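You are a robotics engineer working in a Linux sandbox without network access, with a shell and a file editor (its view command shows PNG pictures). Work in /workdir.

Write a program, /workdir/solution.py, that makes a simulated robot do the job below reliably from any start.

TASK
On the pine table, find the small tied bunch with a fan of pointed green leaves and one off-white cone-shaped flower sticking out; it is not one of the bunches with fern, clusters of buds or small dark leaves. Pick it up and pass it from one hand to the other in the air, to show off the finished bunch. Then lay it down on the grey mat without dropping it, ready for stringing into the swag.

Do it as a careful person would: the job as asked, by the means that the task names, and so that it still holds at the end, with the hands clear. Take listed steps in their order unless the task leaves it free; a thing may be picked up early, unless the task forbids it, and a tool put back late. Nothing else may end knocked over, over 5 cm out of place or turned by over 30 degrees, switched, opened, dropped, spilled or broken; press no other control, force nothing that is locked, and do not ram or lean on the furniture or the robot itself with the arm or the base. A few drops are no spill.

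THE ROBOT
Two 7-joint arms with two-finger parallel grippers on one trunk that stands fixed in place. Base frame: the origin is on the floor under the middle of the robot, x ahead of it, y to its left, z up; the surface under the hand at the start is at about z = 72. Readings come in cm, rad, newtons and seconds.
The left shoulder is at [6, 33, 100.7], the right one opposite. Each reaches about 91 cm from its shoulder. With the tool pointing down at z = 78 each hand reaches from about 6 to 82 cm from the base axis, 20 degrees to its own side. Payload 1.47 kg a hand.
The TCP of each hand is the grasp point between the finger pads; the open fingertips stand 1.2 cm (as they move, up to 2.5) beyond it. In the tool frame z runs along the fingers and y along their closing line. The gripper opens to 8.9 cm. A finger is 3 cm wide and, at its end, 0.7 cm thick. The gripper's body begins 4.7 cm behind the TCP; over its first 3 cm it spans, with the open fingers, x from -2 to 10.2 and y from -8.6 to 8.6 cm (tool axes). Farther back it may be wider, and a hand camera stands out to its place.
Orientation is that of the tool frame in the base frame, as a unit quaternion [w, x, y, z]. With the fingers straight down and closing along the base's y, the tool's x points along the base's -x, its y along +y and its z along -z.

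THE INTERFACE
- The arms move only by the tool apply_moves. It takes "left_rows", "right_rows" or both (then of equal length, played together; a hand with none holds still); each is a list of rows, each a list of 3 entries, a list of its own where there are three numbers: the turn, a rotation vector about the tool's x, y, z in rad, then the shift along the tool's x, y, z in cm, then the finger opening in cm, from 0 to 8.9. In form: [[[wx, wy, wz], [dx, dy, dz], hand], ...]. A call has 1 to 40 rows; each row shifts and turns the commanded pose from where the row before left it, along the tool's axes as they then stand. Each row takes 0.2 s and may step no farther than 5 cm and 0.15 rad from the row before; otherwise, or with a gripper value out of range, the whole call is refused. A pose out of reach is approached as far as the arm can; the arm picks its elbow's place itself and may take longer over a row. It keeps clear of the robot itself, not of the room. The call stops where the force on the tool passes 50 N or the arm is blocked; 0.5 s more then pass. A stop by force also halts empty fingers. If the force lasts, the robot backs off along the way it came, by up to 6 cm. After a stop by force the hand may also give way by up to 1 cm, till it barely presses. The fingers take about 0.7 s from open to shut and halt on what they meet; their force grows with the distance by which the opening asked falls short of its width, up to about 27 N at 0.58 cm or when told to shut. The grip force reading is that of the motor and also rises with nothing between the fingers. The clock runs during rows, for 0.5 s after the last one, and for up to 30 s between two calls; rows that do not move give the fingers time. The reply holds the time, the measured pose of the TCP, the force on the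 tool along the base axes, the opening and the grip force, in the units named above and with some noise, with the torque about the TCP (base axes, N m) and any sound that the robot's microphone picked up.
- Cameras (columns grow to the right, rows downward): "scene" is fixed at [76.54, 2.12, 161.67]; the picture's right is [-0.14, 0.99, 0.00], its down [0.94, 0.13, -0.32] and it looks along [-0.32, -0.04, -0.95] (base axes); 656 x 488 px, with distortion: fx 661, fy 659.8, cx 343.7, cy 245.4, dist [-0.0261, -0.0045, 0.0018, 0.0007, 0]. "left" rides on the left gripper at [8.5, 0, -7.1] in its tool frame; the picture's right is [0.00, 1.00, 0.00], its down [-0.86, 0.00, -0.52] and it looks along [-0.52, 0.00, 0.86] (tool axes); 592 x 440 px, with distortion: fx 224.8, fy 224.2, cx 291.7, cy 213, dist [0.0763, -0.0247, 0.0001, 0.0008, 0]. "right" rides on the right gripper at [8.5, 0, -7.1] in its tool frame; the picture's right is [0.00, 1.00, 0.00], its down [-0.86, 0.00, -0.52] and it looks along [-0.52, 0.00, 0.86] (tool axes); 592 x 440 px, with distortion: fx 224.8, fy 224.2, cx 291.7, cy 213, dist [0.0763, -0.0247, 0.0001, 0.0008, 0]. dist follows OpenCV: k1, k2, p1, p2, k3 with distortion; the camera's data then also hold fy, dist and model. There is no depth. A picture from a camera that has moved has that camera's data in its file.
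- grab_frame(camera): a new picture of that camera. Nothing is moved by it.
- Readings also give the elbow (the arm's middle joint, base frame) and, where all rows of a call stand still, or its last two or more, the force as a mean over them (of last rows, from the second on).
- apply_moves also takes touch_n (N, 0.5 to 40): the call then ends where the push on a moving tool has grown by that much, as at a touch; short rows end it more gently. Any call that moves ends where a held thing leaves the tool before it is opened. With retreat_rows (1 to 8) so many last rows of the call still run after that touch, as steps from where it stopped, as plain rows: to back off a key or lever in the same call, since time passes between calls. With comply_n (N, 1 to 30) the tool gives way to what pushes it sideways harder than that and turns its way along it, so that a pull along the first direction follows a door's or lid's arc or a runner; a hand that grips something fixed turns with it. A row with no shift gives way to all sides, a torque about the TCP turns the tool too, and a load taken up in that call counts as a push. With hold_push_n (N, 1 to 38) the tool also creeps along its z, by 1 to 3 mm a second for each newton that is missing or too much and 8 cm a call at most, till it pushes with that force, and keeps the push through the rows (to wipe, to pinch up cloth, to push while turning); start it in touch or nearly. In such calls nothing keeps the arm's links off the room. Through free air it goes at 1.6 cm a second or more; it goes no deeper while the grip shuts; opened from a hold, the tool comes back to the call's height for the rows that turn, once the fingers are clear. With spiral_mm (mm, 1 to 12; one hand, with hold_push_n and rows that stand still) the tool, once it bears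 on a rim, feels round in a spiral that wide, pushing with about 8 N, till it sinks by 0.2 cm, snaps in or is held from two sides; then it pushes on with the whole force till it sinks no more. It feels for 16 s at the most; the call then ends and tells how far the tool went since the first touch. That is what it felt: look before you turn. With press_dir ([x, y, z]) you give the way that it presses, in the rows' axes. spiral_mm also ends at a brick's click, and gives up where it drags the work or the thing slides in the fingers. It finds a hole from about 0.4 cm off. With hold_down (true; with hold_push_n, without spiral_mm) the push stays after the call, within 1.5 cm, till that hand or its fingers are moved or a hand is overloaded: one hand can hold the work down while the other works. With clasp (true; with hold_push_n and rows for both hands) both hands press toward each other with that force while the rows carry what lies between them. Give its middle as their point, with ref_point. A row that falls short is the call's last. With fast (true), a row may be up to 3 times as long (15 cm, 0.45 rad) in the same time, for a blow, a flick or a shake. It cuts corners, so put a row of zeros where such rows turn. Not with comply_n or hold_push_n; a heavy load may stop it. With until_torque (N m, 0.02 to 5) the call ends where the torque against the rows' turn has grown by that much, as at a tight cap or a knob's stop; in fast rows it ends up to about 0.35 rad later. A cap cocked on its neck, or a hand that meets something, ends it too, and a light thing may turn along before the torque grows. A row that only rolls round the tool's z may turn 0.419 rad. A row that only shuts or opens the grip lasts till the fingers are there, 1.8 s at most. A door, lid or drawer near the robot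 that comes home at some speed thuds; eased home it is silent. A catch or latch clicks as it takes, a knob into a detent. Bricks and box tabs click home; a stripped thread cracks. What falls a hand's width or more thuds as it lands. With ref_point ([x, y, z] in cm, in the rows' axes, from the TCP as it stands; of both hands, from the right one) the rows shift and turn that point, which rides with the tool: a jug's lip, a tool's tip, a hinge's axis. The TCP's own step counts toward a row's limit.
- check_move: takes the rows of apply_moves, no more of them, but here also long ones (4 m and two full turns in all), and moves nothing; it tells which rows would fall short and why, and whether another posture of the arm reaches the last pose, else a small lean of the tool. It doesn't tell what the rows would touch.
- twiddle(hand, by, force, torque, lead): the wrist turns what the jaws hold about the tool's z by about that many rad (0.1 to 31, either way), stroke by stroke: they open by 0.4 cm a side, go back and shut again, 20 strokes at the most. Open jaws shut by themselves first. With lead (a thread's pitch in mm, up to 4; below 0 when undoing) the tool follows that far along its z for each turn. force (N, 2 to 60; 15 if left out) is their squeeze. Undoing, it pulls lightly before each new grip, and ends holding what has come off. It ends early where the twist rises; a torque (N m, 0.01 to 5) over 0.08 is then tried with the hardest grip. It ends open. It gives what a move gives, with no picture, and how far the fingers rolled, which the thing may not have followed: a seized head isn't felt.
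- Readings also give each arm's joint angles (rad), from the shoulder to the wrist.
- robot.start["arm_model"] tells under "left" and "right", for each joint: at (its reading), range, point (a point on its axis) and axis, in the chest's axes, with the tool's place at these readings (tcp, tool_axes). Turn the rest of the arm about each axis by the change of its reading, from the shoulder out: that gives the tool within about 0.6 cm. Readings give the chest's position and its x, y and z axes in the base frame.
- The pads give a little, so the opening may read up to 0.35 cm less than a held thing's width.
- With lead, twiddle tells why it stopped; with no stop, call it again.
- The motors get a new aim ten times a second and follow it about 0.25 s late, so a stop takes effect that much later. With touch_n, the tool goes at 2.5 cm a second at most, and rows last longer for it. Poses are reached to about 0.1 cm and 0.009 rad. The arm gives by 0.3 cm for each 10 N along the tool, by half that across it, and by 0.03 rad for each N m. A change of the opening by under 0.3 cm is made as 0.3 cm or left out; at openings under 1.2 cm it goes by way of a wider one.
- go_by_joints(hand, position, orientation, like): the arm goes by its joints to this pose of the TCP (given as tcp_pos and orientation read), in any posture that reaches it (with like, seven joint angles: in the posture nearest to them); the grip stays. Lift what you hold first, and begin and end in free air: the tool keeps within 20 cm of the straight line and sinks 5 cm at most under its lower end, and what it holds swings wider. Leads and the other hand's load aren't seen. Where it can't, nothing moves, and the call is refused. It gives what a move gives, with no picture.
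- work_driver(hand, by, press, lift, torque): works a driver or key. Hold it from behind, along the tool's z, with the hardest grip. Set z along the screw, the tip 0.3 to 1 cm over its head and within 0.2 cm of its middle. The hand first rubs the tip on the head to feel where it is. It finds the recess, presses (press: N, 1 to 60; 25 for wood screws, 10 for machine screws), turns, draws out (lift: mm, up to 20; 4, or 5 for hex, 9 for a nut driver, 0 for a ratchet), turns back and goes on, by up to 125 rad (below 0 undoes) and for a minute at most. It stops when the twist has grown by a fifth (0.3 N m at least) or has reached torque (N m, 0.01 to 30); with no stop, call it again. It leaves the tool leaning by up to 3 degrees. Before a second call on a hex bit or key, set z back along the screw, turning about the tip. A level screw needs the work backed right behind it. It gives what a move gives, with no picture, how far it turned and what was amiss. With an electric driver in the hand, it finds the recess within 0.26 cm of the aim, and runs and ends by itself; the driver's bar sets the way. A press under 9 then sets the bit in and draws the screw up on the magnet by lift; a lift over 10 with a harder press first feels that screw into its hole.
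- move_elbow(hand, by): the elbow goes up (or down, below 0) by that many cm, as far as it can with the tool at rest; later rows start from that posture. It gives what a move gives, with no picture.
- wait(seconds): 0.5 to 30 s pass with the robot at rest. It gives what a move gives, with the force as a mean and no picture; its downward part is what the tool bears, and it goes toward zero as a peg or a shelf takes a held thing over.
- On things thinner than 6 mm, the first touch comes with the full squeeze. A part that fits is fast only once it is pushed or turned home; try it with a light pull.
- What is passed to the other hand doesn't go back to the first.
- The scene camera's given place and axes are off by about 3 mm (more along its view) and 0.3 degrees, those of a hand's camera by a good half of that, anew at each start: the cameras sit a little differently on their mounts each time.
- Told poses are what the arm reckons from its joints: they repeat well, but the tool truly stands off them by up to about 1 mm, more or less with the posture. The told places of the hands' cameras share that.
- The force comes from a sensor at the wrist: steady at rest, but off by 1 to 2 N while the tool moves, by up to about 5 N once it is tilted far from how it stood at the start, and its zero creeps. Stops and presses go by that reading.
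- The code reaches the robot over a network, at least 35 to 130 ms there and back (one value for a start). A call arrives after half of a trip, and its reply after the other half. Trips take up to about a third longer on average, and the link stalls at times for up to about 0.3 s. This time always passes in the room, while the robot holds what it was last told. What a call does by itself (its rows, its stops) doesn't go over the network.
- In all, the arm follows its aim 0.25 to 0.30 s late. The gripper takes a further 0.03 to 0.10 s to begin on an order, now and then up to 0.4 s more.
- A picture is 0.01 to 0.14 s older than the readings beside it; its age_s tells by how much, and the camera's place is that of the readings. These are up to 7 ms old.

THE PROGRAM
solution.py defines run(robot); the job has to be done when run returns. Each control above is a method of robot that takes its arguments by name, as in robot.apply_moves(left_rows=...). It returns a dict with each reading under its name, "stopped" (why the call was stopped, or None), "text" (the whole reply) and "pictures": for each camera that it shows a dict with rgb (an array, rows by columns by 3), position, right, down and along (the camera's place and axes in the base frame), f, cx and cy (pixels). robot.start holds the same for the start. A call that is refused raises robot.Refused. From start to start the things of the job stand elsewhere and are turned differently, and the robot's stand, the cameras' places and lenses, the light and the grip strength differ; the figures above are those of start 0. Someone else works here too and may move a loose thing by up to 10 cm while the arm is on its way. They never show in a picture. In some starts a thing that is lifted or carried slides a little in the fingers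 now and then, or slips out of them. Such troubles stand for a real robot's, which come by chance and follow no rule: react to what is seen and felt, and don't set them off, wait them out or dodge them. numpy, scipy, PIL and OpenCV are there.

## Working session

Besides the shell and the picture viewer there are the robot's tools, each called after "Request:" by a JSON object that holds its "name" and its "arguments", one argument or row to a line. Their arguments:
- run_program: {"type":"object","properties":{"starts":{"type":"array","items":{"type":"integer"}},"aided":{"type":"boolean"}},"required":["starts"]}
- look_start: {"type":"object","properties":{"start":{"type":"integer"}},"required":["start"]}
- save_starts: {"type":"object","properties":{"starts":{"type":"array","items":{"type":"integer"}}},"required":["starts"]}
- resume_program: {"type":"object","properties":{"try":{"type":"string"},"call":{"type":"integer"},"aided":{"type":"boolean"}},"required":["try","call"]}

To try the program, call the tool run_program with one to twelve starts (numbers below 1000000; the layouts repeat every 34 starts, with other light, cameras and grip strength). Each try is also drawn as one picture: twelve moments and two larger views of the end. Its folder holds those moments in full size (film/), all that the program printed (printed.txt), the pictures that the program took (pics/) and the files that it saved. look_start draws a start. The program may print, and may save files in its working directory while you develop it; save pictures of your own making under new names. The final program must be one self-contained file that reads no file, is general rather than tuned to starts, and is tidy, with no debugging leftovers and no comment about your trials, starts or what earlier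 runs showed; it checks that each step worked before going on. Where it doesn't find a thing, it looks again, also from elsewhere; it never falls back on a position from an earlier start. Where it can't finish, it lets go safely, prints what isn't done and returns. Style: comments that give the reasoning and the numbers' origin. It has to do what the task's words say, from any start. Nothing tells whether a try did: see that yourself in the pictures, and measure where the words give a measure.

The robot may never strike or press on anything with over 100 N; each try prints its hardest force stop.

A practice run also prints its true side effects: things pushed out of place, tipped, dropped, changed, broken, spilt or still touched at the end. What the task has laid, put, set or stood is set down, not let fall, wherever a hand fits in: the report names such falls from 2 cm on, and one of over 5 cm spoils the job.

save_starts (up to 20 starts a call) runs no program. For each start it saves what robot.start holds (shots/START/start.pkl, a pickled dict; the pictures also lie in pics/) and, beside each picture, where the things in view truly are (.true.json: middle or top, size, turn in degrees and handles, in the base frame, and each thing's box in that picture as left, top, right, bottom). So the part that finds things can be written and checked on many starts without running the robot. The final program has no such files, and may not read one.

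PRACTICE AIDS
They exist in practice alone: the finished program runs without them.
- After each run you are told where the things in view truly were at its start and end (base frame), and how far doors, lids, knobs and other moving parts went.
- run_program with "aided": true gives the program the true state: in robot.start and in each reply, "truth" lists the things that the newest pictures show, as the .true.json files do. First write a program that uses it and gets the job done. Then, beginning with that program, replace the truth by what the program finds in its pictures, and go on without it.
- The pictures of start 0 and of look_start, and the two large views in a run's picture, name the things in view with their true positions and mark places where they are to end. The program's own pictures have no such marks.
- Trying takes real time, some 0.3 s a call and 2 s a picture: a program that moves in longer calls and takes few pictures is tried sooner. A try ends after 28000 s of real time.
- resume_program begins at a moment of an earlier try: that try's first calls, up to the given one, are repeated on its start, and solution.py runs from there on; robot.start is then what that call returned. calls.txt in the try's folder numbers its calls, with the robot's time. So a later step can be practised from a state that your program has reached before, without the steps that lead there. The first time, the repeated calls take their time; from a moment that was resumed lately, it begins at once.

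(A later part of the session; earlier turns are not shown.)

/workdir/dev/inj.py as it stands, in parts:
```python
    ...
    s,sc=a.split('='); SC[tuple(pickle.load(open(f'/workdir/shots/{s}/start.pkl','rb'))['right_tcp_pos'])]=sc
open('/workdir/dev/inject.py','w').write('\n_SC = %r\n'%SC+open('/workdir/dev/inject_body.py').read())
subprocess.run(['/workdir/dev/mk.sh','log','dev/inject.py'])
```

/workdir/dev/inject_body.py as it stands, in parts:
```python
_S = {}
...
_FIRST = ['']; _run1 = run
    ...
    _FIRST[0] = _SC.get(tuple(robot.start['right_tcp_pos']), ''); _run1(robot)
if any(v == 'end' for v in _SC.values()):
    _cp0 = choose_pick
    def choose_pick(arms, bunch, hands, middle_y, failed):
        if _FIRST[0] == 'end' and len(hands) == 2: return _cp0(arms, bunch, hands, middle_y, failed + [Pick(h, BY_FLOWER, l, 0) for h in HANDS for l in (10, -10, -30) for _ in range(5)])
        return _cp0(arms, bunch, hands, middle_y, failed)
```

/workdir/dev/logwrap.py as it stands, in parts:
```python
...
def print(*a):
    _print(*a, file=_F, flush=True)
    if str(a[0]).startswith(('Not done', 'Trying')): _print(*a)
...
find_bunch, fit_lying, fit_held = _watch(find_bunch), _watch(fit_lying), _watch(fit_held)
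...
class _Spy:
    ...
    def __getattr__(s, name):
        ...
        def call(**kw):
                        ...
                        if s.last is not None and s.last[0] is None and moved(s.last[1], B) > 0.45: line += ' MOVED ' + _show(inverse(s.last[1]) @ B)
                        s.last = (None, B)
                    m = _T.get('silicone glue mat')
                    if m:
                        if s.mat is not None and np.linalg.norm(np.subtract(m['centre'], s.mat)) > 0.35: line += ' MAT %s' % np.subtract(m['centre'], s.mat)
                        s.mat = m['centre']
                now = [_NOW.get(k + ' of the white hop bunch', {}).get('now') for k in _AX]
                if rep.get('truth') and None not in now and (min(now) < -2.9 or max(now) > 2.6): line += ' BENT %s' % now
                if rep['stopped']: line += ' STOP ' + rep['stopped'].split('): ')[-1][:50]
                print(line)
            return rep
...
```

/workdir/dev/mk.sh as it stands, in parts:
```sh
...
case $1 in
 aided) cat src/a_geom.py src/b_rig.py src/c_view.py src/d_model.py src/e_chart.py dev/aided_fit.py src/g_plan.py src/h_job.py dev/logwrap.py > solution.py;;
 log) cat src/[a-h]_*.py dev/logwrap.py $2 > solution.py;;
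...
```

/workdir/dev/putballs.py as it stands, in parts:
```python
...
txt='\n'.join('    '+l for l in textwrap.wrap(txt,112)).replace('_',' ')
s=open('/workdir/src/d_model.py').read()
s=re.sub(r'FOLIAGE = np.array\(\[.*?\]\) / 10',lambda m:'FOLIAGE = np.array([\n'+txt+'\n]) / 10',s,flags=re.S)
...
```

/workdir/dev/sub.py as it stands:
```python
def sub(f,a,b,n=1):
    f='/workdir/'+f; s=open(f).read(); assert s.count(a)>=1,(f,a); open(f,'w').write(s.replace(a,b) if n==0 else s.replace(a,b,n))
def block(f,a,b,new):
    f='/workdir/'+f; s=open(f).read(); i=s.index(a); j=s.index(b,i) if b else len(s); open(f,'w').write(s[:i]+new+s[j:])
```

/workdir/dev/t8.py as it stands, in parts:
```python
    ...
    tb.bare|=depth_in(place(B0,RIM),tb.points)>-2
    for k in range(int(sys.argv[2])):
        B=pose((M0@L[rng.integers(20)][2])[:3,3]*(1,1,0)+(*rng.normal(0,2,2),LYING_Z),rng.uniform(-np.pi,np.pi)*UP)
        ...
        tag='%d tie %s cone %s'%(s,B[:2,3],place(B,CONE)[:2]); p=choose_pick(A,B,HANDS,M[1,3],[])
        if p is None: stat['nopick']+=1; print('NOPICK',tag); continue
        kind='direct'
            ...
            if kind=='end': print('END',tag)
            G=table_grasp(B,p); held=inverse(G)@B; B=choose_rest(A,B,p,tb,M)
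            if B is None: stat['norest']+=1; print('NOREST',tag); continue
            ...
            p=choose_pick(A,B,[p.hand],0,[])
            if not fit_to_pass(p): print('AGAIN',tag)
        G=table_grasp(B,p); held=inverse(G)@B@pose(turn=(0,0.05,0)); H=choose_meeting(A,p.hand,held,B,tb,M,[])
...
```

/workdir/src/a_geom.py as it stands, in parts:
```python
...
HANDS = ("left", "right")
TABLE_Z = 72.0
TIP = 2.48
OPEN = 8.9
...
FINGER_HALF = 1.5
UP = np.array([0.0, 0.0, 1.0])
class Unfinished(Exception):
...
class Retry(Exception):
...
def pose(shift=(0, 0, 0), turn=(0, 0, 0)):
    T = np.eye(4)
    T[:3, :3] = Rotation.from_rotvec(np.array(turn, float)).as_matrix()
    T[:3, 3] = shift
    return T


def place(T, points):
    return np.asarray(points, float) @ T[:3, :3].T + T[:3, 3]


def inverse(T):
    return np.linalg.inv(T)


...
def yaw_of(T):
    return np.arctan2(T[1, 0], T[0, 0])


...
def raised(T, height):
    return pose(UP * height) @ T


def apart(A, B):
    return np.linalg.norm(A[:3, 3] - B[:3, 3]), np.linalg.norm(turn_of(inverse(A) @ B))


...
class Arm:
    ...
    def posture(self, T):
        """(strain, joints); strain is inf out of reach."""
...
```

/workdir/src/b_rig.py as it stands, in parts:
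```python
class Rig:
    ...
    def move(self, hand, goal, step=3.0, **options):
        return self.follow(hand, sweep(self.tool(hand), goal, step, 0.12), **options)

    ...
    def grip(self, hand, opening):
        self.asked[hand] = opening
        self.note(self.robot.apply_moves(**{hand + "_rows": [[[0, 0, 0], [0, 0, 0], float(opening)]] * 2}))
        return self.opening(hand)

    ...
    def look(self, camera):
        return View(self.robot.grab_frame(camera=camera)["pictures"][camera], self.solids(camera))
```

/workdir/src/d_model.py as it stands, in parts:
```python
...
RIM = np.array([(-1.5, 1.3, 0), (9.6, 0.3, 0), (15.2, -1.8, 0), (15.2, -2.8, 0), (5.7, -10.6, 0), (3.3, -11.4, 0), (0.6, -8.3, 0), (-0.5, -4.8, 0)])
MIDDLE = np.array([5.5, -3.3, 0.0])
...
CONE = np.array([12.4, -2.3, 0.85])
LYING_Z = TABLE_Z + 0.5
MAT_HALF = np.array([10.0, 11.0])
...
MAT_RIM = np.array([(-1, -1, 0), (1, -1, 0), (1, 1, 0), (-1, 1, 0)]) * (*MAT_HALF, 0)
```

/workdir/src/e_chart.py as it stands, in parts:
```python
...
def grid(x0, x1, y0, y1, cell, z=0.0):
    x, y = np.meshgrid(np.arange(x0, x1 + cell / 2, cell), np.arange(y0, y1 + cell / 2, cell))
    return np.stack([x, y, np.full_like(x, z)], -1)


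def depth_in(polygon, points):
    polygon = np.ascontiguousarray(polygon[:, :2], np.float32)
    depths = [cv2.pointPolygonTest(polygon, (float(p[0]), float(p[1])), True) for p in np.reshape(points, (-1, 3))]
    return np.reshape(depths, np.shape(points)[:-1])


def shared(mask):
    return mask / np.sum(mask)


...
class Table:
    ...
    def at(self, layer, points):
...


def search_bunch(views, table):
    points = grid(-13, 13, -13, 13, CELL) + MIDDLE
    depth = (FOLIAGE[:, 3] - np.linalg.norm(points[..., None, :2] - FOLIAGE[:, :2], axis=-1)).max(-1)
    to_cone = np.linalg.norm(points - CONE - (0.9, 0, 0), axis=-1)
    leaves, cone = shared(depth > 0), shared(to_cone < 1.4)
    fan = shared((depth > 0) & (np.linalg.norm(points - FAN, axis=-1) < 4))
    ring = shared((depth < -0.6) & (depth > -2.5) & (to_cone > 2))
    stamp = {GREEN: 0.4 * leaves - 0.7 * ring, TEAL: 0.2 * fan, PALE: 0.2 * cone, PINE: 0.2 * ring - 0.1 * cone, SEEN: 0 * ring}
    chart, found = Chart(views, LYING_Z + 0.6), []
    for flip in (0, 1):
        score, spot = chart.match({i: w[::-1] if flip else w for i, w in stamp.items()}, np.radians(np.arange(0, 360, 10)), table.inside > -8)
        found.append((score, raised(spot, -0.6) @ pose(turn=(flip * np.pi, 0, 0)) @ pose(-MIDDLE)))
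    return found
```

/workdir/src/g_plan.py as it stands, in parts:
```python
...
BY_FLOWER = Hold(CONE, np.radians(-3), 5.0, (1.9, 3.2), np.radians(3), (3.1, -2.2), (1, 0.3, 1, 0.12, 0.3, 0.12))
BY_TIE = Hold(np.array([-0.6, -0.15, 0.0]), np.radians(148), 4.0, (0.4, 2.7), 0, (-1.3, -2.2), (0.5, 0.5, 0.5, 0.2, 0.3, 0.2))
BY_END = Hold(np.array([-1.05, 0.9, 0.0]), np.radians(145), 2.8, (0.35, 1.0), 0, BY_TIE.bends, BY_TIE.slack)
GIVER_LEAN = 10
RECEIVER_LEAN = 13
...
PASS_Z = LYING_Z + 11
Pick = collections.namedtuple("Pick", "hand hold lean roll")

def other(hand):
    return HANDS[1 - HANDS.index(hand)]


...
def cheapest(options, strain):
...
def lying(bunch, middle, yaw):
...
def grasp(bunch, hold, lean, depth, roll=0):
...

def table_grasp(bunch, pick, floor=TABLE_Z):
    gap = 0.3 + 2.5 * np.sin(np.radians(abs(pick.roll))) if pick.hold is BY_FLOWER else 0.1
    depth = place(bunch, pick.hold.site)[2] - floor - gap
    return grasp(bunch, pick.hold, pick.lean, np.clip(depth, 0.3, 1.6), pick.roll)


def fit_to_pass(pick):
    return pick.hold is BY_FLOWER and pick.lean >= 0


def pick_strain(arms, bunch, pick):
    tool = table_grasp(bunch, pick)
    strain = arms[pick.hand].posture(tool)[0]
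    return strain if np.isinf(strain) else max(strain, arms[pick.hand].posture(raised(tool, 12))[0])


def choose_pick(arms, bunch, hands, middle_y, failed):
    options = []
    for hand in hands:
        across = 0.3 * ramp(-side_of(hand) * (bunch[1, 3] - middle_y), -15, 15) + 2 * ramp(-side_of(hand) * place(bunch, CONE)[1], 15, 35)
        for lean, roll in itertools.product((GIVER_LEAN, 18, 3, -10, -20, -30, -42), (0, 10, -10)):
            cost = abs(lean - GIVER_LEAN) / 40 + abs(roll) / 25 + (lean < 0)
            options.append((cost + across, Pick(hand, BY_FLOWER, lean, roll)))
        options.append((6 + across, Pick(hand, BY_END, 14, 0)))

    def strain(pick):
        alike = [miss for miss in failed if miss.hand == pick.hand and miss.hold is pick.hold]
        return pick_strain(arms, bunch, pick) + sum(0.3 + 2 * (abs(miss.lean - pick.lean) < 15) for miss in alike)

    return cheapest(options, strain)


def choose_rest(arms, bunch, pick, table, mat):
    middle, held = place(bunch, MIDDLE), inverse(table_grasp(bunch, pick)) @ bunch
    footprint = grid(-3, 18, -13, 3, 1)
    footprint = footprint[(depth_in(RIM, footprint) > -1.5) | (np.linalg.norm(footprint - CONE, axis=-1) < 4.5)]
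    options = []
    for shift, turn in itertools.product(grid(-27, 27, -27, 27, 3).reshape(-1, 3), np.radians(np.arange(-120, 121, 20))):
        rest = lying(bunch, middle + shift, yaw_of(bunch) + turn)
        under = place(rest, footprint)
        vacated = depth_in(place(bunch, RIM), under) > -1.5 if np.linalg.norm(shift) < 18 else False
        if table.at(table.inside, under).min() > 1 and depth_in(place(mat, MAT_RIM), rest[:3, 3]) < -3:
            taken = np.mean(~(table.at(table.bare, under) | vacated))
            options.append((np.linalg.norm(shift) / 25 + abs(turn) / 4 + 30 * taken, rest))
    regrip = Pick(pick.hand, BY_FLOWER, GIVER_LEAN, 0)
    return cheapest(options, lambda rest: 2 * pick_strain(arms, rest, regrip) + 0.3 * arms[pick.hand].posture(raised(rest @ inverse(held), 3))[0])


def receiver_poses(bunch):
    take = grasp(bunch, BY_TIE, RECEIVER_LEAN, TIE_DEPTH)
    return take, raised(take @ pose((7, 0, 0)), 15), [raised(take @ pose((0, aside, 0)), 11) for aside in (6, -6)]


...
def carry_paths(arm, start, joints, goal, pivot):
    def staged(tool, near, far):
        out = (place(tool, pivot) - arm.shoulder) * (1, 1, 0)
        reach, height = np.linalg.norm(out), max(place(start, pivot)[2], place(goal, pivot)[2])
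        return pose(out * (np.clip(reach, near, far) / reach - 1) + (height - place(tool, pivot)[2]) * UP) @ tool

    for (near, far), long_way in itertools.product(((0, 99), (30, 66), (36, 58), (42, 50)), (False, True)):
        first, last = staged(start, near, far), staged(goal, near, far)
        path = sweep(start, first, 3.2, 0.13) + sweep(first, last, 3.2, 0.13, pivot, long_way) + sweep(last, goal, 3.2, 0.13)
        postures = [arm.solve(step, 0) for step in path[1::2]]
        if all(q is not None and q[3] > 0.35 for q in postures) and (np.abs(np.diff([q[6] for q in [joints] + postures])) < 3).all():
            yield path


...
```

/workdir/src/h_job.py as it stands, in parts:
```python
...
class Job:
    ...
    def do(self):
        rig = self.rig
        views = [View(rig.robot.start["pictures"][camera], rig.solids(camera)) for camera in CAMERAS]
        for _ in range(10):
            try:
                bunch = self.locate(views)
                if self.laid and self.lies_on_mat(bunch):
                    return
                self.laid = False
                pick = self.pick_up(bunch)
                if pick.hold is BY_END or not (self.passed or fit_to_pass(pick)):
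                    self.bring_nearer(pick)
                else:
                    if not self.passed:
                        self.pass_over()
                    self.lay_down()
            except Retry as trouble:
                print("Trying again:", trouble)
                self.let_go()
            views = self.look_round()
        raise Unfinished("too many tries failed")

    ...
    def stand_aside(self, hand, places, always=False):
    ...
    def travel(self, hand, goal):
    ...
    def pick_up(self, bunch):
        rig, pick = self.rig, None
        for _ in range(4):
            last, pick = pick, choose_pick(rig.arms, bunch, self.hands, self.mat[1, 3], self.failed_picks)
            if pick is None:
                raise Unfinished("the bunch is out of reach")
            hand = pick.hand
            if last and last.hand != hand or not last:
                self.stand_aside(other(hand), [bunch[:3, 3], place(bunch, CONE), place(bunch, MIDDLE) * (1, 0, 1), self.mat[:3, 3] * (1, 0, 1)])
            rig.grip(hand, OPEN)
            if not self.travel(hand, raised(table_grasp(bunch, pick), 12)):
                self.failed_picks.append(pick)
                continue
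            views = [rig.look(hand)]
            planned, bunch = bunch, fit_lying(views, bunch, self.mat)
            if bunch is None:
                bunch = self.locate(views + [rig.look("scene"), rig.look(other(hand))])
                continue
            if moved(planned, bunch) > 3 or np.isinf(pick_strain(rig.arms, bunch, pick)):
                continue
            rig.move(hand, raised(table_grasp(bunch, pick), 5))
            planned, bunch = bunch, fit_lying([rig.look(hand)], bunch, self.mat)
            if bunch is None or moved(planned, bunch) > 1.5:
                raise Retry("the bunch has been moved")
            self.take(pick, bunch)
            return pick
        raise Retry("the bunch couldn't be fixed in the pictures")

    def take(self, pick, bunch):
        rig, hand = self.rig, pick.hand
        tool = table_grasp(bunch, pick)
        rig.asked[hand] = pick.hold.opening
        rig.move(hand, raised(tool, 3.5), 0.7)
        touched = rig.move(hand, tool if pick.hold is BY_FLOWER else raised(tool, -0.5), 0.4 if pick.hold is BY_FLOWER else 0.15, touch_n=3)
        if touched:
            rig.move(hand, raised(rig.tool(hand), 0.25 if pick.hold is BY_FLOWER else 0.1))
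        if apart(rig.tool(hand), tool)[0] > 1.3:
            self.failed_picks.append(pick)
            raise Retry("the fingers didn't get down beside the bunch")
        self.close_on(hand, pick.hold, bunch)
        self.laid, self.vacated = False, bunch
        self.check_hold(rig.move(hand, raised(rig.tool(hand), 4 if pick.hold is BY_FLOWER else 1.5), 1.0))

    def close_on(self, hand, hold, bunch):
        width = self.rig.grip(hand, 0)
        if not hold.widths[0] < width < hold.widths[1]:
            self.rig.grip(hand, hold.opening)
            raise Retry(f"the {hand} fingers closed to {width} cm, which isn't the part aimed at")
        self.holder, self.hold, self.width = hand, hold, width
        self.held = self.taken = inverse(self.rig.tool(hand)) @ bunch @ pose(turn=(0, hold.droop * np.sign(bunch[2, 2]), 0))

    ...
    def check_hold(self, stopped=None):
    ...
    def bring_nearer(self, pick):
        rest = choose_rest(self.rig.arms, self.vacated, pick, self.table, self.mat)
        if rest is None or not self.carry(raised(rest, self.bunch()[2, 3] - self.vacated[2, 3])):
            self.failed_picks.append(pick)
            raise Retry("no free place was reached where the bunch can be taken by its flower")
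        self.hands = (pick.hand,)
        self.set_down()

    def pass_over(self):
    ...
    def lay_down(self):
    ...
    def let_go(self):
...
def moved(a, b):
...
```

```bash
cd /workdir && cp -r src dev/src_v2 && python - <<'E'
exec(open('dev/sub.py').read())
g='src/g_plan.py'; h='src/h_job.py'
sub(g,"""        if all(q is not None and q[3] > 0.35 for q in postures) and (np.abs(np.diff([q[6] for q in [joints] + postures])) < 3).all():
            yield path
""","""        if all(q is not None and q[3] > 0.35 for q in postures):
            rolls = np.abs(np.unwrap([q[6] for q in [joints] + postures]))
            if rolls[-1] < 3.4 and rolls.max() < max(2.9, rolls[1], rolls[-1]) + 0.2:
                yield path
""")
block(g,"BY_END = ","GIVER_LEAN","")
sub(g,"""Pick = collections.namedtuple("Pick", "hand hold lean roll")""","""Pick = collections.namedtuple("Pick", "hand lean roll")""")
block(g,"def table_grasp","def pick_strain",'''def table_grasp(bunch, pick):
    depth = place(bunch, CONE)[2] - TABLE_Z - 0.3 - 2.5 * np.sin(np.radians(abs(pick.roll)))
    return grasp(bunch, BY_FLOWER, pick.lean, np.clip(depth, 0.3, 1.6), pick.roll)


''')
block(g,"            options.append((cost + across, Pick(hand, BY_FLOWER","def receiver_poses",'''            options.append((cost + across, Pick(hand, lean, roll)))

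    def strain(pick):
        return pick_strain(arms, bunch, pick) + sum(0.3 + 2 * (abs(miss.lean - pick.lean) < 15) for miss in failed if miss.hand == pick.hand)

    return cheapest(options, strain)


def clutter(table, bunch, spot):
    under = place(spot, FOOTPRINT)
    if table.at(table.inside, under).min() < 1:
        return np.inf
    return np.mean(~table.at(table.bare, under) & ~table.at(table.vacated(bunch), under))


def choose_rest(arms, bunch, pick, table, mat):
    middle, held = place(bunch, MIDDLE), inverse(table_grasp(bunch, pick)) @ bunch
    options = []
    for shift, turn in itertools.product(grid(-27, 27, -27, 27, 3).reshape(-1, 3), np.radians(np.arange(-120, 121, 20))):
        rest = lying(bunch, middle + shift, yaw_of(bunch) + turn)
        if depth_in(place(mat, MAT_RIM), rest[:3, 3]) < -3:
            options.append((np.linalg.norm(shift) / 25 + abs(turn) / 4 + 30 * table.clutter(rest), rest))
    regrip = Pick(pick.hand, GIVER_LEAN, 0)
    return cheapest(options, lambda rest: 2 * pick_strain(arms, rest, regrip) + 0.3 * arms[pick.hand].posture(raised(rest @ inverse(held), 3))[0])


def fingertip_on(bunch, arm, lean):
    spot = place(bunch, ROOT)
    away = np.arctan2(*(spot - arm.shoulder)[1::-1])
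    return pose(spot, away * UP) @ pose(turn=(np.pi, 0, 0)) @ pose(turn=(0, np.radians(lean), 0)) @ pose((FINGER_HALF, 0, -TIP))


def choose_pull(arms, bunch, hands, table):
    options = []
    for shift in grid(-24, 0, -18, 18, 3).reshape(-1, 3):
        cost = np.linalg.norm(shift) / 25 + 30 * max(table.clutter(pose(share * shift) @ bunch) for share in (0.5, 0.75, 1))
        options += [(cost + lean / 50, (hand, lean, shift)) for hand in hands for lean in (30, 42, 54) if np.linalg.norm(shift) > 5]

    def strain(option):
        hand, lean, shift = option
        reach = arms[hand].posture(raised(fingertip_on(bunch, arms[hand], lean), 5))[0]
        if np.isinf(reach):
            return reach
        return reach + min(5, *(pick_strain(arms, pose(shift) @ bunch, Pick(hand, lean, 0)) + (lean < 0) for lean in (GIVER_LEAN, -30)))

    return cheapest(options, strain)


''')
block(g,"def clutter(","def choose_rest","")
sub('src/d_model.py',"LYING_Z =","ROOT = np.array([3.2, -3.0, 0.8])\nLYING_Z =")
sub('src/e_chart.py',"""

def search_bunch""","""
    def vacate(self, bunch):
        self.bare |= (depth_in(place(bunch, RIM), self.points) > -1.5) & (self.inside > 0)

    def clutter(self, bunch):
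        under = place(bunch, FOOTPRINT)
        return np.mean(~self.at(self.bare, under)) if self.at(self.inside, under).min() > 1 else np.inf


def search_bunch""")
sub('src/e_chart.py',"def shared(mask):","""FOOTPRINT = grid(-3, 18, -13, 3, 1).reshape(-1, 3)
FOOTPRINT = FOOTPRINT[(depth_in(RIM, FOOTPRINT) > -1.5) | (np.linalg.norm(FOOTPRINT - CONE, axis=-1) < 4.5)]


def shared(mask):""")
block(h,"                pick = self.pick_up(bunch)","            except Retry as trouble:\n                print(\"Trying again:\", trouble)\n                self.let_go()",'''                pick = self.pick_up(bunch)
                if pick is None:
                    continue
                if pick.lean < 0 and not self.passed:
                    self.bring_nearer(pick)
                else:
                    if not self.passed:
                        self.pass_over()
                    self.lay_down()
''')
sub(h,"""                if pick is None:
                    continue
                if pick.lean < 0 and not self.passed:""","""                if pick is None:
                    self.pull_nearer(self.left_at)
                elif pick.lean < 0 and not self.passed:""")
sub(h,"""            if pick is None:
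                raise Unfinished("the bunch is out of reach")
""","""            if pick is None:
                self.left_at = bunch
                return None
""")
block(h,"        rig.asked[hand] = pick.hold.opening","    def close_on",'''        rig.asked[hand] = BY_FLOWER.opening
        rig.move(hand, raised(tool, 3.5), 0.7)
        if rig.move(hand, tool, 0.4, touch_n=3):
            rig.move(hand, raised(rig.tool(hand), 0.25))
        if apart(rig.tool(hand), tool)[0] > 1.3:
            self.failed_picks.append(pick)
            raise Retry("the fingers didn't get down beside the flower")
        self.close_on(hand, BY_FLOWER, bunch)
        self.laid, self.vacated = False, bunch
        self.check_hold(rig.move(hand, raised(rig.tool(hand), 4), 1.0))

    def pull_nearer(self, bunch):
        rig = self.rig
        self.table.vacate(bunch)
        pull = choose_pull(rig.arms, bunch, self.hands, self.table)
        if pull is None:
            raise Unfinished("the bunch is out of reach")
        hand, lean, shift = pull
        self.stand_aside(other(hand), [bunch[:3, 3], bunch[:3, 3] + shift])
        rig.grip(hand, OPEN)
        if not self.travel(hand, fingertip_on(raised(bunch, 3), rig.arms[hand], lean) @ pose((0, 0, -10))):
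            raise Retry(f"the {hand} hand didn't get to the bunch")
        planned, bunch = bunch, fit_lying([rig.look(hand)], bunch, self.mat)
        if bunch is None or moved(planned, bunch) > 3:
            raise Retry("the bunch has been moved")
        tool = fingertip_on(bunch, rig.arms[hand], lean)
        rig.grip(hand, 1.5)
        rig.move(hand, raised(tool, 3))
        if not rig.move(hand, raised(tool, -1.5), 0.3, touch_n=3):
            raise Retry("the fingertips didn't meet the bunch")
        rig.move(hand, pose(shift) @ rig.tool(hand), 1.0)
        rig.move(hand, raised(rig.tool(hand), 3), 1.0)
        self.left_at, rig.asked[hand] = pose(shift) @ bunch, OPEN
        rig.move(hand, raised(rig.tool(hand), 9))

''')
sub(h,"        rest = choose_rest(","        self.table.vacate(self.vacated)\n        rest = choose_rest(")
sub('dev/inject_body.py',"fit_to_pass(pick)","pick.lean >= 0")
block('dev/inject_body.py',"if any(v == 'end'",None,'''_cp0 = choose_pick
def choose_pick(*a):
    if _FIRST[0] == 'pull' and not _S.get('pulled'): _S['pulled'] = 1; print('INJECT pull'); return None
    return _cp0(*a)
''')
sub('dev/logwrap.py',"                if rep['stopped']: line +=","                if 'pull' in who: line += ' F%s' % np.array(rep[hand + '_wrist_force'])\n                if rep['stopped']: line +=")
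block('dev/t8.py',"        if p is None: stat['nopick']","            G=table_grasp(B,p); held=inverse(G)@B; B=choose_rest",'''        kind='direct'; bare=tb.bare.copy(); tb.vacate(B)
        if p is None:
            t0=time.time(); u=choose_pull(A,B,HANDS,tb); print('PULL',tag,u,'%.1fs'%(time.time()-t0)); kind='pull'
            if u: B=pose(u[2])@B; p=choose_pick(A,B,HANDS,M[1,3],[])
        if p is None: stat['nopick']+=1; print('NOPICK',tag); continue
        if p.lean<0:
            kind+='premove'
''')
sub('dev/t8.py',"if not fit_to_pass(p): print('AGAIN',tag)","if p.lean<0: print('AGAIN',tag)")
sub('dev/t8.py',"p[2:]","p[1:]",0)
sub('dev/t8.py',"bare=tb.bare.copy(); ","tb.bare=bare0.copy(); ")
sub('dev/t8.py',"    for k in range(int","    bare0=tb.bare.copy()\n    for k in range(int")
E
time python dev/t8.py 0 20
```

```text
PULL 1 tie [ 86.2 -14.2] cone [97.8 -9.2] ('right', 42, array([-15.,  -3.,   0.])) 0.3s
PULL 2 tie [ 81.5 -23.1] cone [ 93.9 -25.4] ('right', 30, array([-9.,  0.,  0.])) 0.4s
PULL 4 tie [ 79.3 -18.1] cone [ 91.4 -14.9] ('right', 30, array([-9.,  0.,  0.])) 0.4s
PULL 4 tie [ 80.5 -13.7] cone [89.9 -5.2] ('right', 30, array([-12.,   0.,   0.])) 0.4s
PULL 6 tie [ 81.3 -32.8] cone [ 89.  -22.7] ('right', 30, array([-21.,   9.,   0.])) 0.3s
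PULL 10 tie [ 83.3 -23.8] cone [ 81.4 -11.3] ('right', 30, array([-9., -6.,  0.])) 0.1s
PULL 15 tie [ 82.3 -20. ] cone [ 93.6 -14.6] ('right', 30, array([-12.,   3.,   0.])) 0.4s
PULL 17 tie [ 88.3 -34.1] cone [100.7 -36.5] ('right', 42, array([-15.,   9.,   0.])) 0.2s
PULL 17 tie [ 89.3 -26.1] cone [ 94.5 -37.6] ('right', 42, array([-24.,  18.,   0.])) 0.3s
PULL 17 tie [ 86.3 -27.4] cone [ 98.3 -31.2] ('right', 42, array([-12.,   3.,   0.])) 0.3s
PULL 17 tie [ 91.  -25.6] cone [ 94.3 -37.7] ('right', 42, array([-24.,  15.,   0.])) 0.4s
PULL 17 tie [ 82.9 -30. ] cone [ 89. -19.] ('right', 30, array([-9.,  0.,  0.])) 0.2s
PULL 17 tie [ 81.4 -21.9] cone [ 90.2 -12.8] ('right', 30, array([-9., -6.,  0.])) 0.3s
PULL 18 tie [ 84.  -22.5] cone [ 92.5 -31.8] ('right', 30, array([-24.,  18.,   0.])) 0.3s
PULL 19 tie [ 87.1 -30.7] cone [ 99.5 -28.3] ('right', 42, array([-15.,  12.,   0.])) 0.2s
PULL 19 tie [ 93.  -22.7] cone [ 91.7 -35.2] ('right', 42, array([-18.,   6.,   0.])) 0.2s
PULL 19 tie [ 88.8 -25.1] cone [ 91.6 -12.8] ('right', 42, array([-24.,   3.,   0.])) 0.4s
PULL 19 tie [ 87.5 -23.8] cone [ 97.1 -32.1] ('right', 42, array([-15.,   6.,   0.])) 0.4s
PULL 19 tie [ 85.1 -25.7] cone [ 90.6 -14.3] ('right', 42, array([-12.,  -3.,   0.])) 0.4s
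PULL 19 tie [ 82.5 -18.7] cone [84.  -6.2] ('right', 30, array([-15.,  -6.,   0.])) 0.3s
Counter({('lean', 10, 0): 251, ('direct', 'right'): 219, ('directpremove', 'right'): 55, ('lean', 3, 0): 16, ('direct', 'left'): 16, ('pullpremove', 'right'): 11, ('lean', 3, 10): 11, ('lean', 10, -10): 10, ('pull', 'right'): 9, ('lean', 3, -10): 8, ('lean', 10, 10): 6, ('lean', 18, 0): 6, ('lean', 18, -10): 1, ('lean', 18, 10): 1})
real	1m50.760s
user	1m50.721s
sys	0m0.100s
```

```bash
cd /workdir && ls && ls src dev runs && wc -l src/*.py && cat dev/mk.sh && cat dev/inj.py
```

```text
__pycache__
dev
pics
runs
shots
solution.py
src
start0
view
dev:
aid.py
aided_fit.py
balls.npy
balls_v1.npy
common.py
d_model_v1.py
data.py
e1.py
e2.py
e3.py
e4.py
e5.py
e6.py
inj.py
inject.py
inject_body.py
kin.py
lib.py
logwrap.py
mk.sh
mont.py
pm.py
putballs.py
src_v2
sub.py
t1.py
t2.py
t3.py
t4.py
t5.py
t6.py
t7.py
t8.py
tr.sh
train.py
v1.py
v2.py
v3.py
v4.py
z.py
z2.py

runs:
002_start0
003_start0
004_start0
005_start0
006_start0
007_start0
008_start0
008_start3
009_start1
009_start10
009_start11
009_start2
009_start4
009_start5
009_start7
009_start8
010_start10
010_start12
010_start18
010_start4
010_start5
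010_start7
011_start13
011_start14
011_start15
011_start16
011_start18
011_start6
011_start8
011_start9
012_start1021
012_start17
012_start19
012_start37
012_start39
012_start5101
013_start1021
013_start5
014_start0
014_start1
014_start13
014_start2
014_start4
014_start6

src:
a_geom.py
b_rig.py
c_view.py
d_model.py
e_chart.py
f_fit.py
g_plan.py
h_job.py
  157 src/a_geom.py
   81 src/b_rig.py
   44 src/c_view.py
   30 src/d_model.py
   95 src/e_chart.py
   94 src/f_fit.py
  178 src/g_plan.py
  329 src/h_job.py
 1008 total
#!/bin/bash
cd /workdir
case $1 in
 aided) cat src/a_geom.py src/b_rig.py src/c_view.py src/d_model.py src/e_chart.py dev/aided_fit.py src/g_plan.py src/h_job.py dev/logwrap.py > solution.py;;
 log) cat src/[a-h]_*.py dev/logwrap.py $2 > solution.py;;
 final) cat src/[a-h]_*.py > solution.py;;
esac
python -m py_compile solution.py
import sys,pickle,subprocess
SC={}
for a in sys.argv[1:]:
    s,sc=a.split('='); SC[tuple(pickle.load(open(f'/workdir/shots/{s}/start.pkl','rb'))['right_tcp_pos'])]=sc
open('/workdir/dev/inject.py','w').write('\n_SC = %r\n'%SC+open('/workdir/dev/inject_body.py').read())
subprocess.run(['/workdir/dev/mk.sh','log','dev/inject.py'])
```

```bash
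cd /workdir && cat src/a_geom.py src/b_rig.py src/c_view.py
```

```text
import collections
import contextlib
import itertools

import cv2
import numpy as np
from scipy.spatial.transform import Rotation

HANDS = ("left", "right")
TABLE_Z = 72.0
TIP = 2.48
OPEN = 8.9
MAX_ROWS = 40
FINGER_HALF = 1.5
UP = np.array([0.0, 0.0, 1.0])


class Unfinished(Exception):
    pass


class Retry(Exception):
    pass


def unit(v):
    v = np.asarray(v, float)
    return v / np.linalg.norm(v, axis=-1, keepdims=True)


def pose(shift=(0, 0, 0), turn=(0, 0, 0)):
    T = np.eye(4)
    T[:3, :3] = Rotation.from_rotvec(np.array(turn, float)).as_matrix()
    T[:3, 3] = shift
    return T


def place(T, points):
    return np.asarray(points, float) @ T[:3, :3].T + T[:3, 3]


def inverse(T):
    return np.linalg.inv(T)


def turn_of(T):
    return Rotation.from_matrix(T[:3, :3]).as_rotvec()


def yaw_of(T):
    return np.arctan2(T[1, 0], T[0, 0])


def tilt_of(T):
    return np.arccos(np.clip(T[2, 2], -1, 1))


def wrap(angle):
    return (angle + np.pi) % (2 * np.pi) - np.pi


def raised(T, height):
    return pose(UP * height) @ T


def apart(A, B):
    return np.linalg.norm(A[:3, 3] - B[:3, 3]), np.linalg.norm(turn_of(inverse(A) @ B))


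def box(low, high):
    return np.array(list(itertools.product(*zip(low, high))), float)


def ramp(value, low, high):
    return np.clip((value - low) / (high - low), 0, 1)


BALL = unit([corner for corner in itertools.product((-1, 0, 1), repeat=3) if any(corner)])


def sweep(start, goal, step, step_turn, pivot=(0, 0, 0), long_way=False):
    """Poses from start to goal: the tool point `pivot` goes straight, the speed eases in and out."""
    a, b = place(start, pivot), place(goal, pivot)
    change = goal @ inverse(start)
    yaw = np.arctan2(change[1, 0] - change[0, 1], change[0, 0] + change[1, 1])
    tilt = turn_of(pose(turn=-yaw * UP) @ change)
    if long_way:
        yaw -= np.sign(yaw) * 2 * np.pi
    angle = abs(yaw) + np.linalg.norm(tilt)
    length = np.linalg.norm(b - a) + angle * np.linalg.norm(pivot)
    n = int(np.ceil(max(length / step, angle / step_turn, 1)))
    speed = np.minimum(1, np.minimum(np.arange(1, n + 3), np.arange(n + 2, 0, -1)) / 3) if n > 2 else np.ones(n)
    path = []
    for t in np.cumsum(speed) / speed.sum():
        T = pose(turn=t * yaw * UP) @ pose(turn=t * tilt) @ start
        T[:3, 3] = a + t * (b - a) - T[:3, :3] @ pivot
        path.append(T)
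    return path


class Arm:
    def __init__(self, start, hand):
        model = start["arm_model"][hand]
        chest = np.eye(4)
        chest[:3, :3], chest[:3, 3] = np.transpose(start["chest axes"]), start["chest position"]
        self.at = np.array(model["at"])
        self.low, self.high = np.transpose(model["range"])
        self.points = place(chest, model["point"])
        self.axes = unit(np.array(model["axis"]) @ chest[:3, :3].T)
        self.cross = np.array([np.cross(np.eye(3), axis) for axis in self.axes])
        self.tool = chest @ pose(model["tcp"], Rotation.from_matrix(np.transpose(model["tool_axes"])).as_rotvec())
        self.shoulder = self.points[0]

    def forward(self, q):
        angle = (np.asarray(q) - self.at)[:, None, None]
        turns = np.eye(3) + np.sin(angle) * self.cross + (1 - np.cos(angle)) * self.cross @ self.cross
        T, points, axes = np.eye(4), np.empty((7, 3)), np.empty((7, 3))
        for i in range(7):
            points[i], axes[i] = T[:3, :3] @ self.points[i] + T[:3, 3], T[:3, :3] @ self.axes[i]
            T[:3, :3] = T[:3, :3] @ turns[i]
            T[:3, 3] = points[i] - T[:3, :3] @ self.points[i]
        return T @ self.tool, points, axes

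    def solve(self, T, swing):
        out = place(T, (0, 0, -20)) - self.shoulder
        q = np.array([np.arctan2(out[1], out[0]) * self.axes[0, 2] - 0.7 * swing, 0.5, swing, 1.8, 0, 0.9, 0])
        now, _, axes = self.forward(q)
        q[6] = np.arctan2(np.cross(now[:3, 0], T[:3, 0]) @ axes[6], now[:3, 0] @ T[:3, 0])
        for _ in range(20):
            now, points, axes = self.forward(q)
            error = np.r_[(T - now)[:3, 3] / 30, turn_of(T @ inverse(now))]
            if np.abs(error).max() < 3e-3:
                q[6] = wrap(q[6])
                return q
            J = np.vstack([np.cross(axes, now[:3, 3] - points).T / 30, axes.T])
            J[:, 2] = 0
            step = J.T @ np.linalg.solve(J @ J.T + 1e-3 * np.eye(6), error)
            q += step * min(1, 0.5 / np.abs(step).max())
        return None

    def posture(self, T):
        """(strain, joints); strain is inf out of reach."""
        gap = np.linalg.norm((place(T, [(0, 0, 0), (0, 0, -20)]) - self.shoulder * (1, -1, 1))[:, :2], axis=1).min()
        if gap < 25 or np.linalg.norm(place(T, (0, 0, -15)) - self.shoulder) > 78:
            return np.inf, None
        for swing in (0, 0.7, -0.7):
            q = self.solve(T, swing)
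            if q is None:
                break
            room = np.minimum(q - self.low, self.high - q)
            if room[6] < 0.12:
                continue
            if room.min() < 0.08 or q[3] < 0.35:
                break
            strain = 4 * max(0, 1.15 - q[3]) ** 2 + 8 * max(0, q[3] - 2.7) ** 2 + 3 * max(0, 0.5 - room[6]) ** 2
            return strain + 4 * max(0, 0.4 - q[5]) ** 2 + 2 * ramp(gap, 35, 25) ** 2 + 0.3 * abs(swing), q
        return np.inf, None


class Rig:
    """The robot's controls in terms of 4 x 4 poses."""

    def __init__(self, robot):
        self.robot = robot
        self.readings = dict(robot.start)
        self.arms = {hand: Arm(robot.start, hand) for hand in HANDS}
        self.asked = {hand: OPEN for hand in HANDS}

    def note(self, reply):
        self.readings.update(reply)
        return reply["stopped"]

    def tool(self, hand):
        w, x, y, z = self.readings[hand + "_orientation"]
        return pose(self.readings[hand + "_tcp_pos"], Rotation.from_quat([x, y, z, w]).as_rotvec())

    def opening(self, hand):
        return self.readings[hand + "_opening"]

    def is_at(self, hand, goal, within=0.5):
        shift, turn = apart(self.tool(hand), goal)
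        return shift < within and turn < within / 10

    def rows(self, hand, path):
        steps = [inverse(a) @ b for a, b in zip([self.tool(hand)] + path, path)]
        return [[turn_of(step).tolist(), step[:3, 3].tolist(), float(self.asked[hand])] for step in steps]

    def reaches(self, hand, path):
        rows = self.rows(hand, path[::-1][::len(path) // MAX_ROWS + 1][::-1])
        return hand + " hand would fall short" not in self.robot.check_move(**{hand + "_rows": rows})

    def follow(self, hand, path, **options):
        for i in range(0, len(path), MAX_ROWS):
            rows = self.rows(hand, path[i:i + MAX_ROWS])
            stopped = self.note(self.robot.apply_moves(**{hand + "_rows": rows}, **options))
            if stopped or not self.is_at(hand, path[:i + MAX_ROWS][-1]):
                return stopped
        return None

    def move(self, hand, goal, step=3.0, **options):
        return self.follow(hand, sweep(self.tool(hand), goal, step, 0.12), **options)

    def swing(self, hand, goal):
        joints = self.arms[hand].posture(goal)[1]
        if joints is None:
            return False
        x, y, z, w = Rotation.from_matrix(goal[:3, :3]).as_quat().tolist()
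        try:
            self.note(self.robot.go_by_joints(hand=hand, position=goal[:3, 3].tolist(), orientation=[w, x, y, z], like=joints.tolist()))
        except self.robot.Refused:
            return False
        return self.is_at(hand, goal, 1.0)

    def grip(self, hand, opening):
        self.asked[hand] = opening
        self.note(self.robot.apply_moves(**{hand + "_rows": [[[0, 0, 0], [0, 0, 0], float(opening)]] * 2}))
        return self.opening(hand)

    def solids(self, camera):
        solids = []
        for hand in HANDS:
            tool, half = self.tool(hand), self.opening(hand) / 2
            tip = np.interp(2 * half, (3, 5, 7, OPEN), (TIP, 2.3, 1.9, 1.3))
            for side in (-1, 1):
                finger = [(half - 0.15, tip + 0.2), (half + 1.0, tip + 0.2), (half - 0.15, tip - 6.5), (half + 2.4, tip - 4.0)]
                knuckle = [(half, tip - 5), (half + 2.6, tip - 4.0), (0.6 * half + 4.2, -6.0), (0, -9.0), (4.5, -9.0)]
                solids += [place(tool, [(x, side * y, z) for x in (-1.7, 1.7) for y, z in part]) for part in (finger, knuckle)]
            solids.append(place(tool, box((-3.9, -5.2, -7.4 if hand == camera else -17), (3.0, 5.2, -4.6))))
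            if hand != camera:
                solids.append(place(tool, box((3, -2.4, -17), (11, 2.4, -4.6))))
                solids.append(place(tool, box((-7, -2.6, -13), (0, 2.6, -8))))
                joints = self.arms[hand].forward(self.readings[hand + "_joint angles"])[1]
                chain = [joints[0] - 25 * UP, joints[0], joints[2], joints[3], joints[4], place(tool, (0, 0, -32)), place(tool, (0, 0, -19))]
                solids += [np.vstack([a + 7 * BALL, b + 7 * BALL]) for a, b in zip(chain, chain[1:])]
        return solids

    def look(self, camera):
        return View(self.robot.grab_frame(camera=camera)["pictures"][camera], self.solids(camera))


GREEN, TEAL, PALE, PINE, SEEN = range(5)


class View:
    def __init__(self, picture, solids):
        self.origin = np.array(picture["position"], float)
        self.axes = np.array([picture["right"], picture["down"], picture["along"]], float)
        self.focal = np.array([picture["f"], picture.get("fy", picture["f"])])
        self.middle = np.array([picture["cx"], picture["cy"]])
        self.dist = picture.get("dist", [0] * 5)
        self.rgb = picture["rgb"]
        r, g, b = cv2.split(cv2.GaussianBlur(np.asarray(picture["rgb"], np.float32), (0, 0), 0.7))
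        total = r + g + b + 25
        excess, warm = (2 * g - r - b) / total, (r - b) / total
        green = ramp(excess, 0.04, 0.10)
        pale = (1 - green) * ramp(warm, 0.12, 0.04) * ramp(total, 180, 280)
        pine = (1 - green) * ramp(warm, 0.11, 0.15) * ramp(warm, 0.36, 0.30) * ramp(total, 130, 200)
        seen = np.ones(total.shape, np.uint8)
        for solid in solids:
            rays = (solid - self.origin) @ self.axes.T
            if (rays[:, 2] > 1).any():
                rays[:, 2] = np.maximum(rays[:, 2], 0.5)
                cv2.fillConvexPoly(seen, cv2.convexHull(self.pixels(rays).astype(np.int32)), 0)
        layers = [green, green * ramp(warm, 0.02, -0.03), pale, pine, 1]
        self.layers = [(layer * seen).astype(np.float32) for layer in layers]

    def pixels(self, rays):
        x, y = rays[..., 0] / rays[..., 2], rays[..., 1] / rays[..., 2]
        k1, k2, p1, p2, k3 = self.dist
        r2 = np.minimum(x * x + y * y, 3.0)
        gain = 1 + r2 * (k1 + r2 * (k2 + r2 * k3))
        bent = np.stack([x * gain + 2 * p1 * x * y + p2 * (r2 + 2 * x * x), y * gain + 2 * p2 * x * y + p1 * (r2 + 2 * y * y)], -1)
        return bent * self.focal + self.middle

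    def project(self, points):
        rays = (points - self.origin) @ self.axes.T
        ahead = rays[..., 2:] > 0.4 * np.linalg.norm(rays, axis=-1, keepdims=True)
        return np.where(ahead, self.pixels(np.where(ahead, rays, 1)), -10).astype(np.float32)

    def sample(self, points, layers):
        pixels = self.project(points)
        return np.array([cv2.remap(self.layers[i], pixels, None, cv2.INTER_LINEAR) for i in layers])
```

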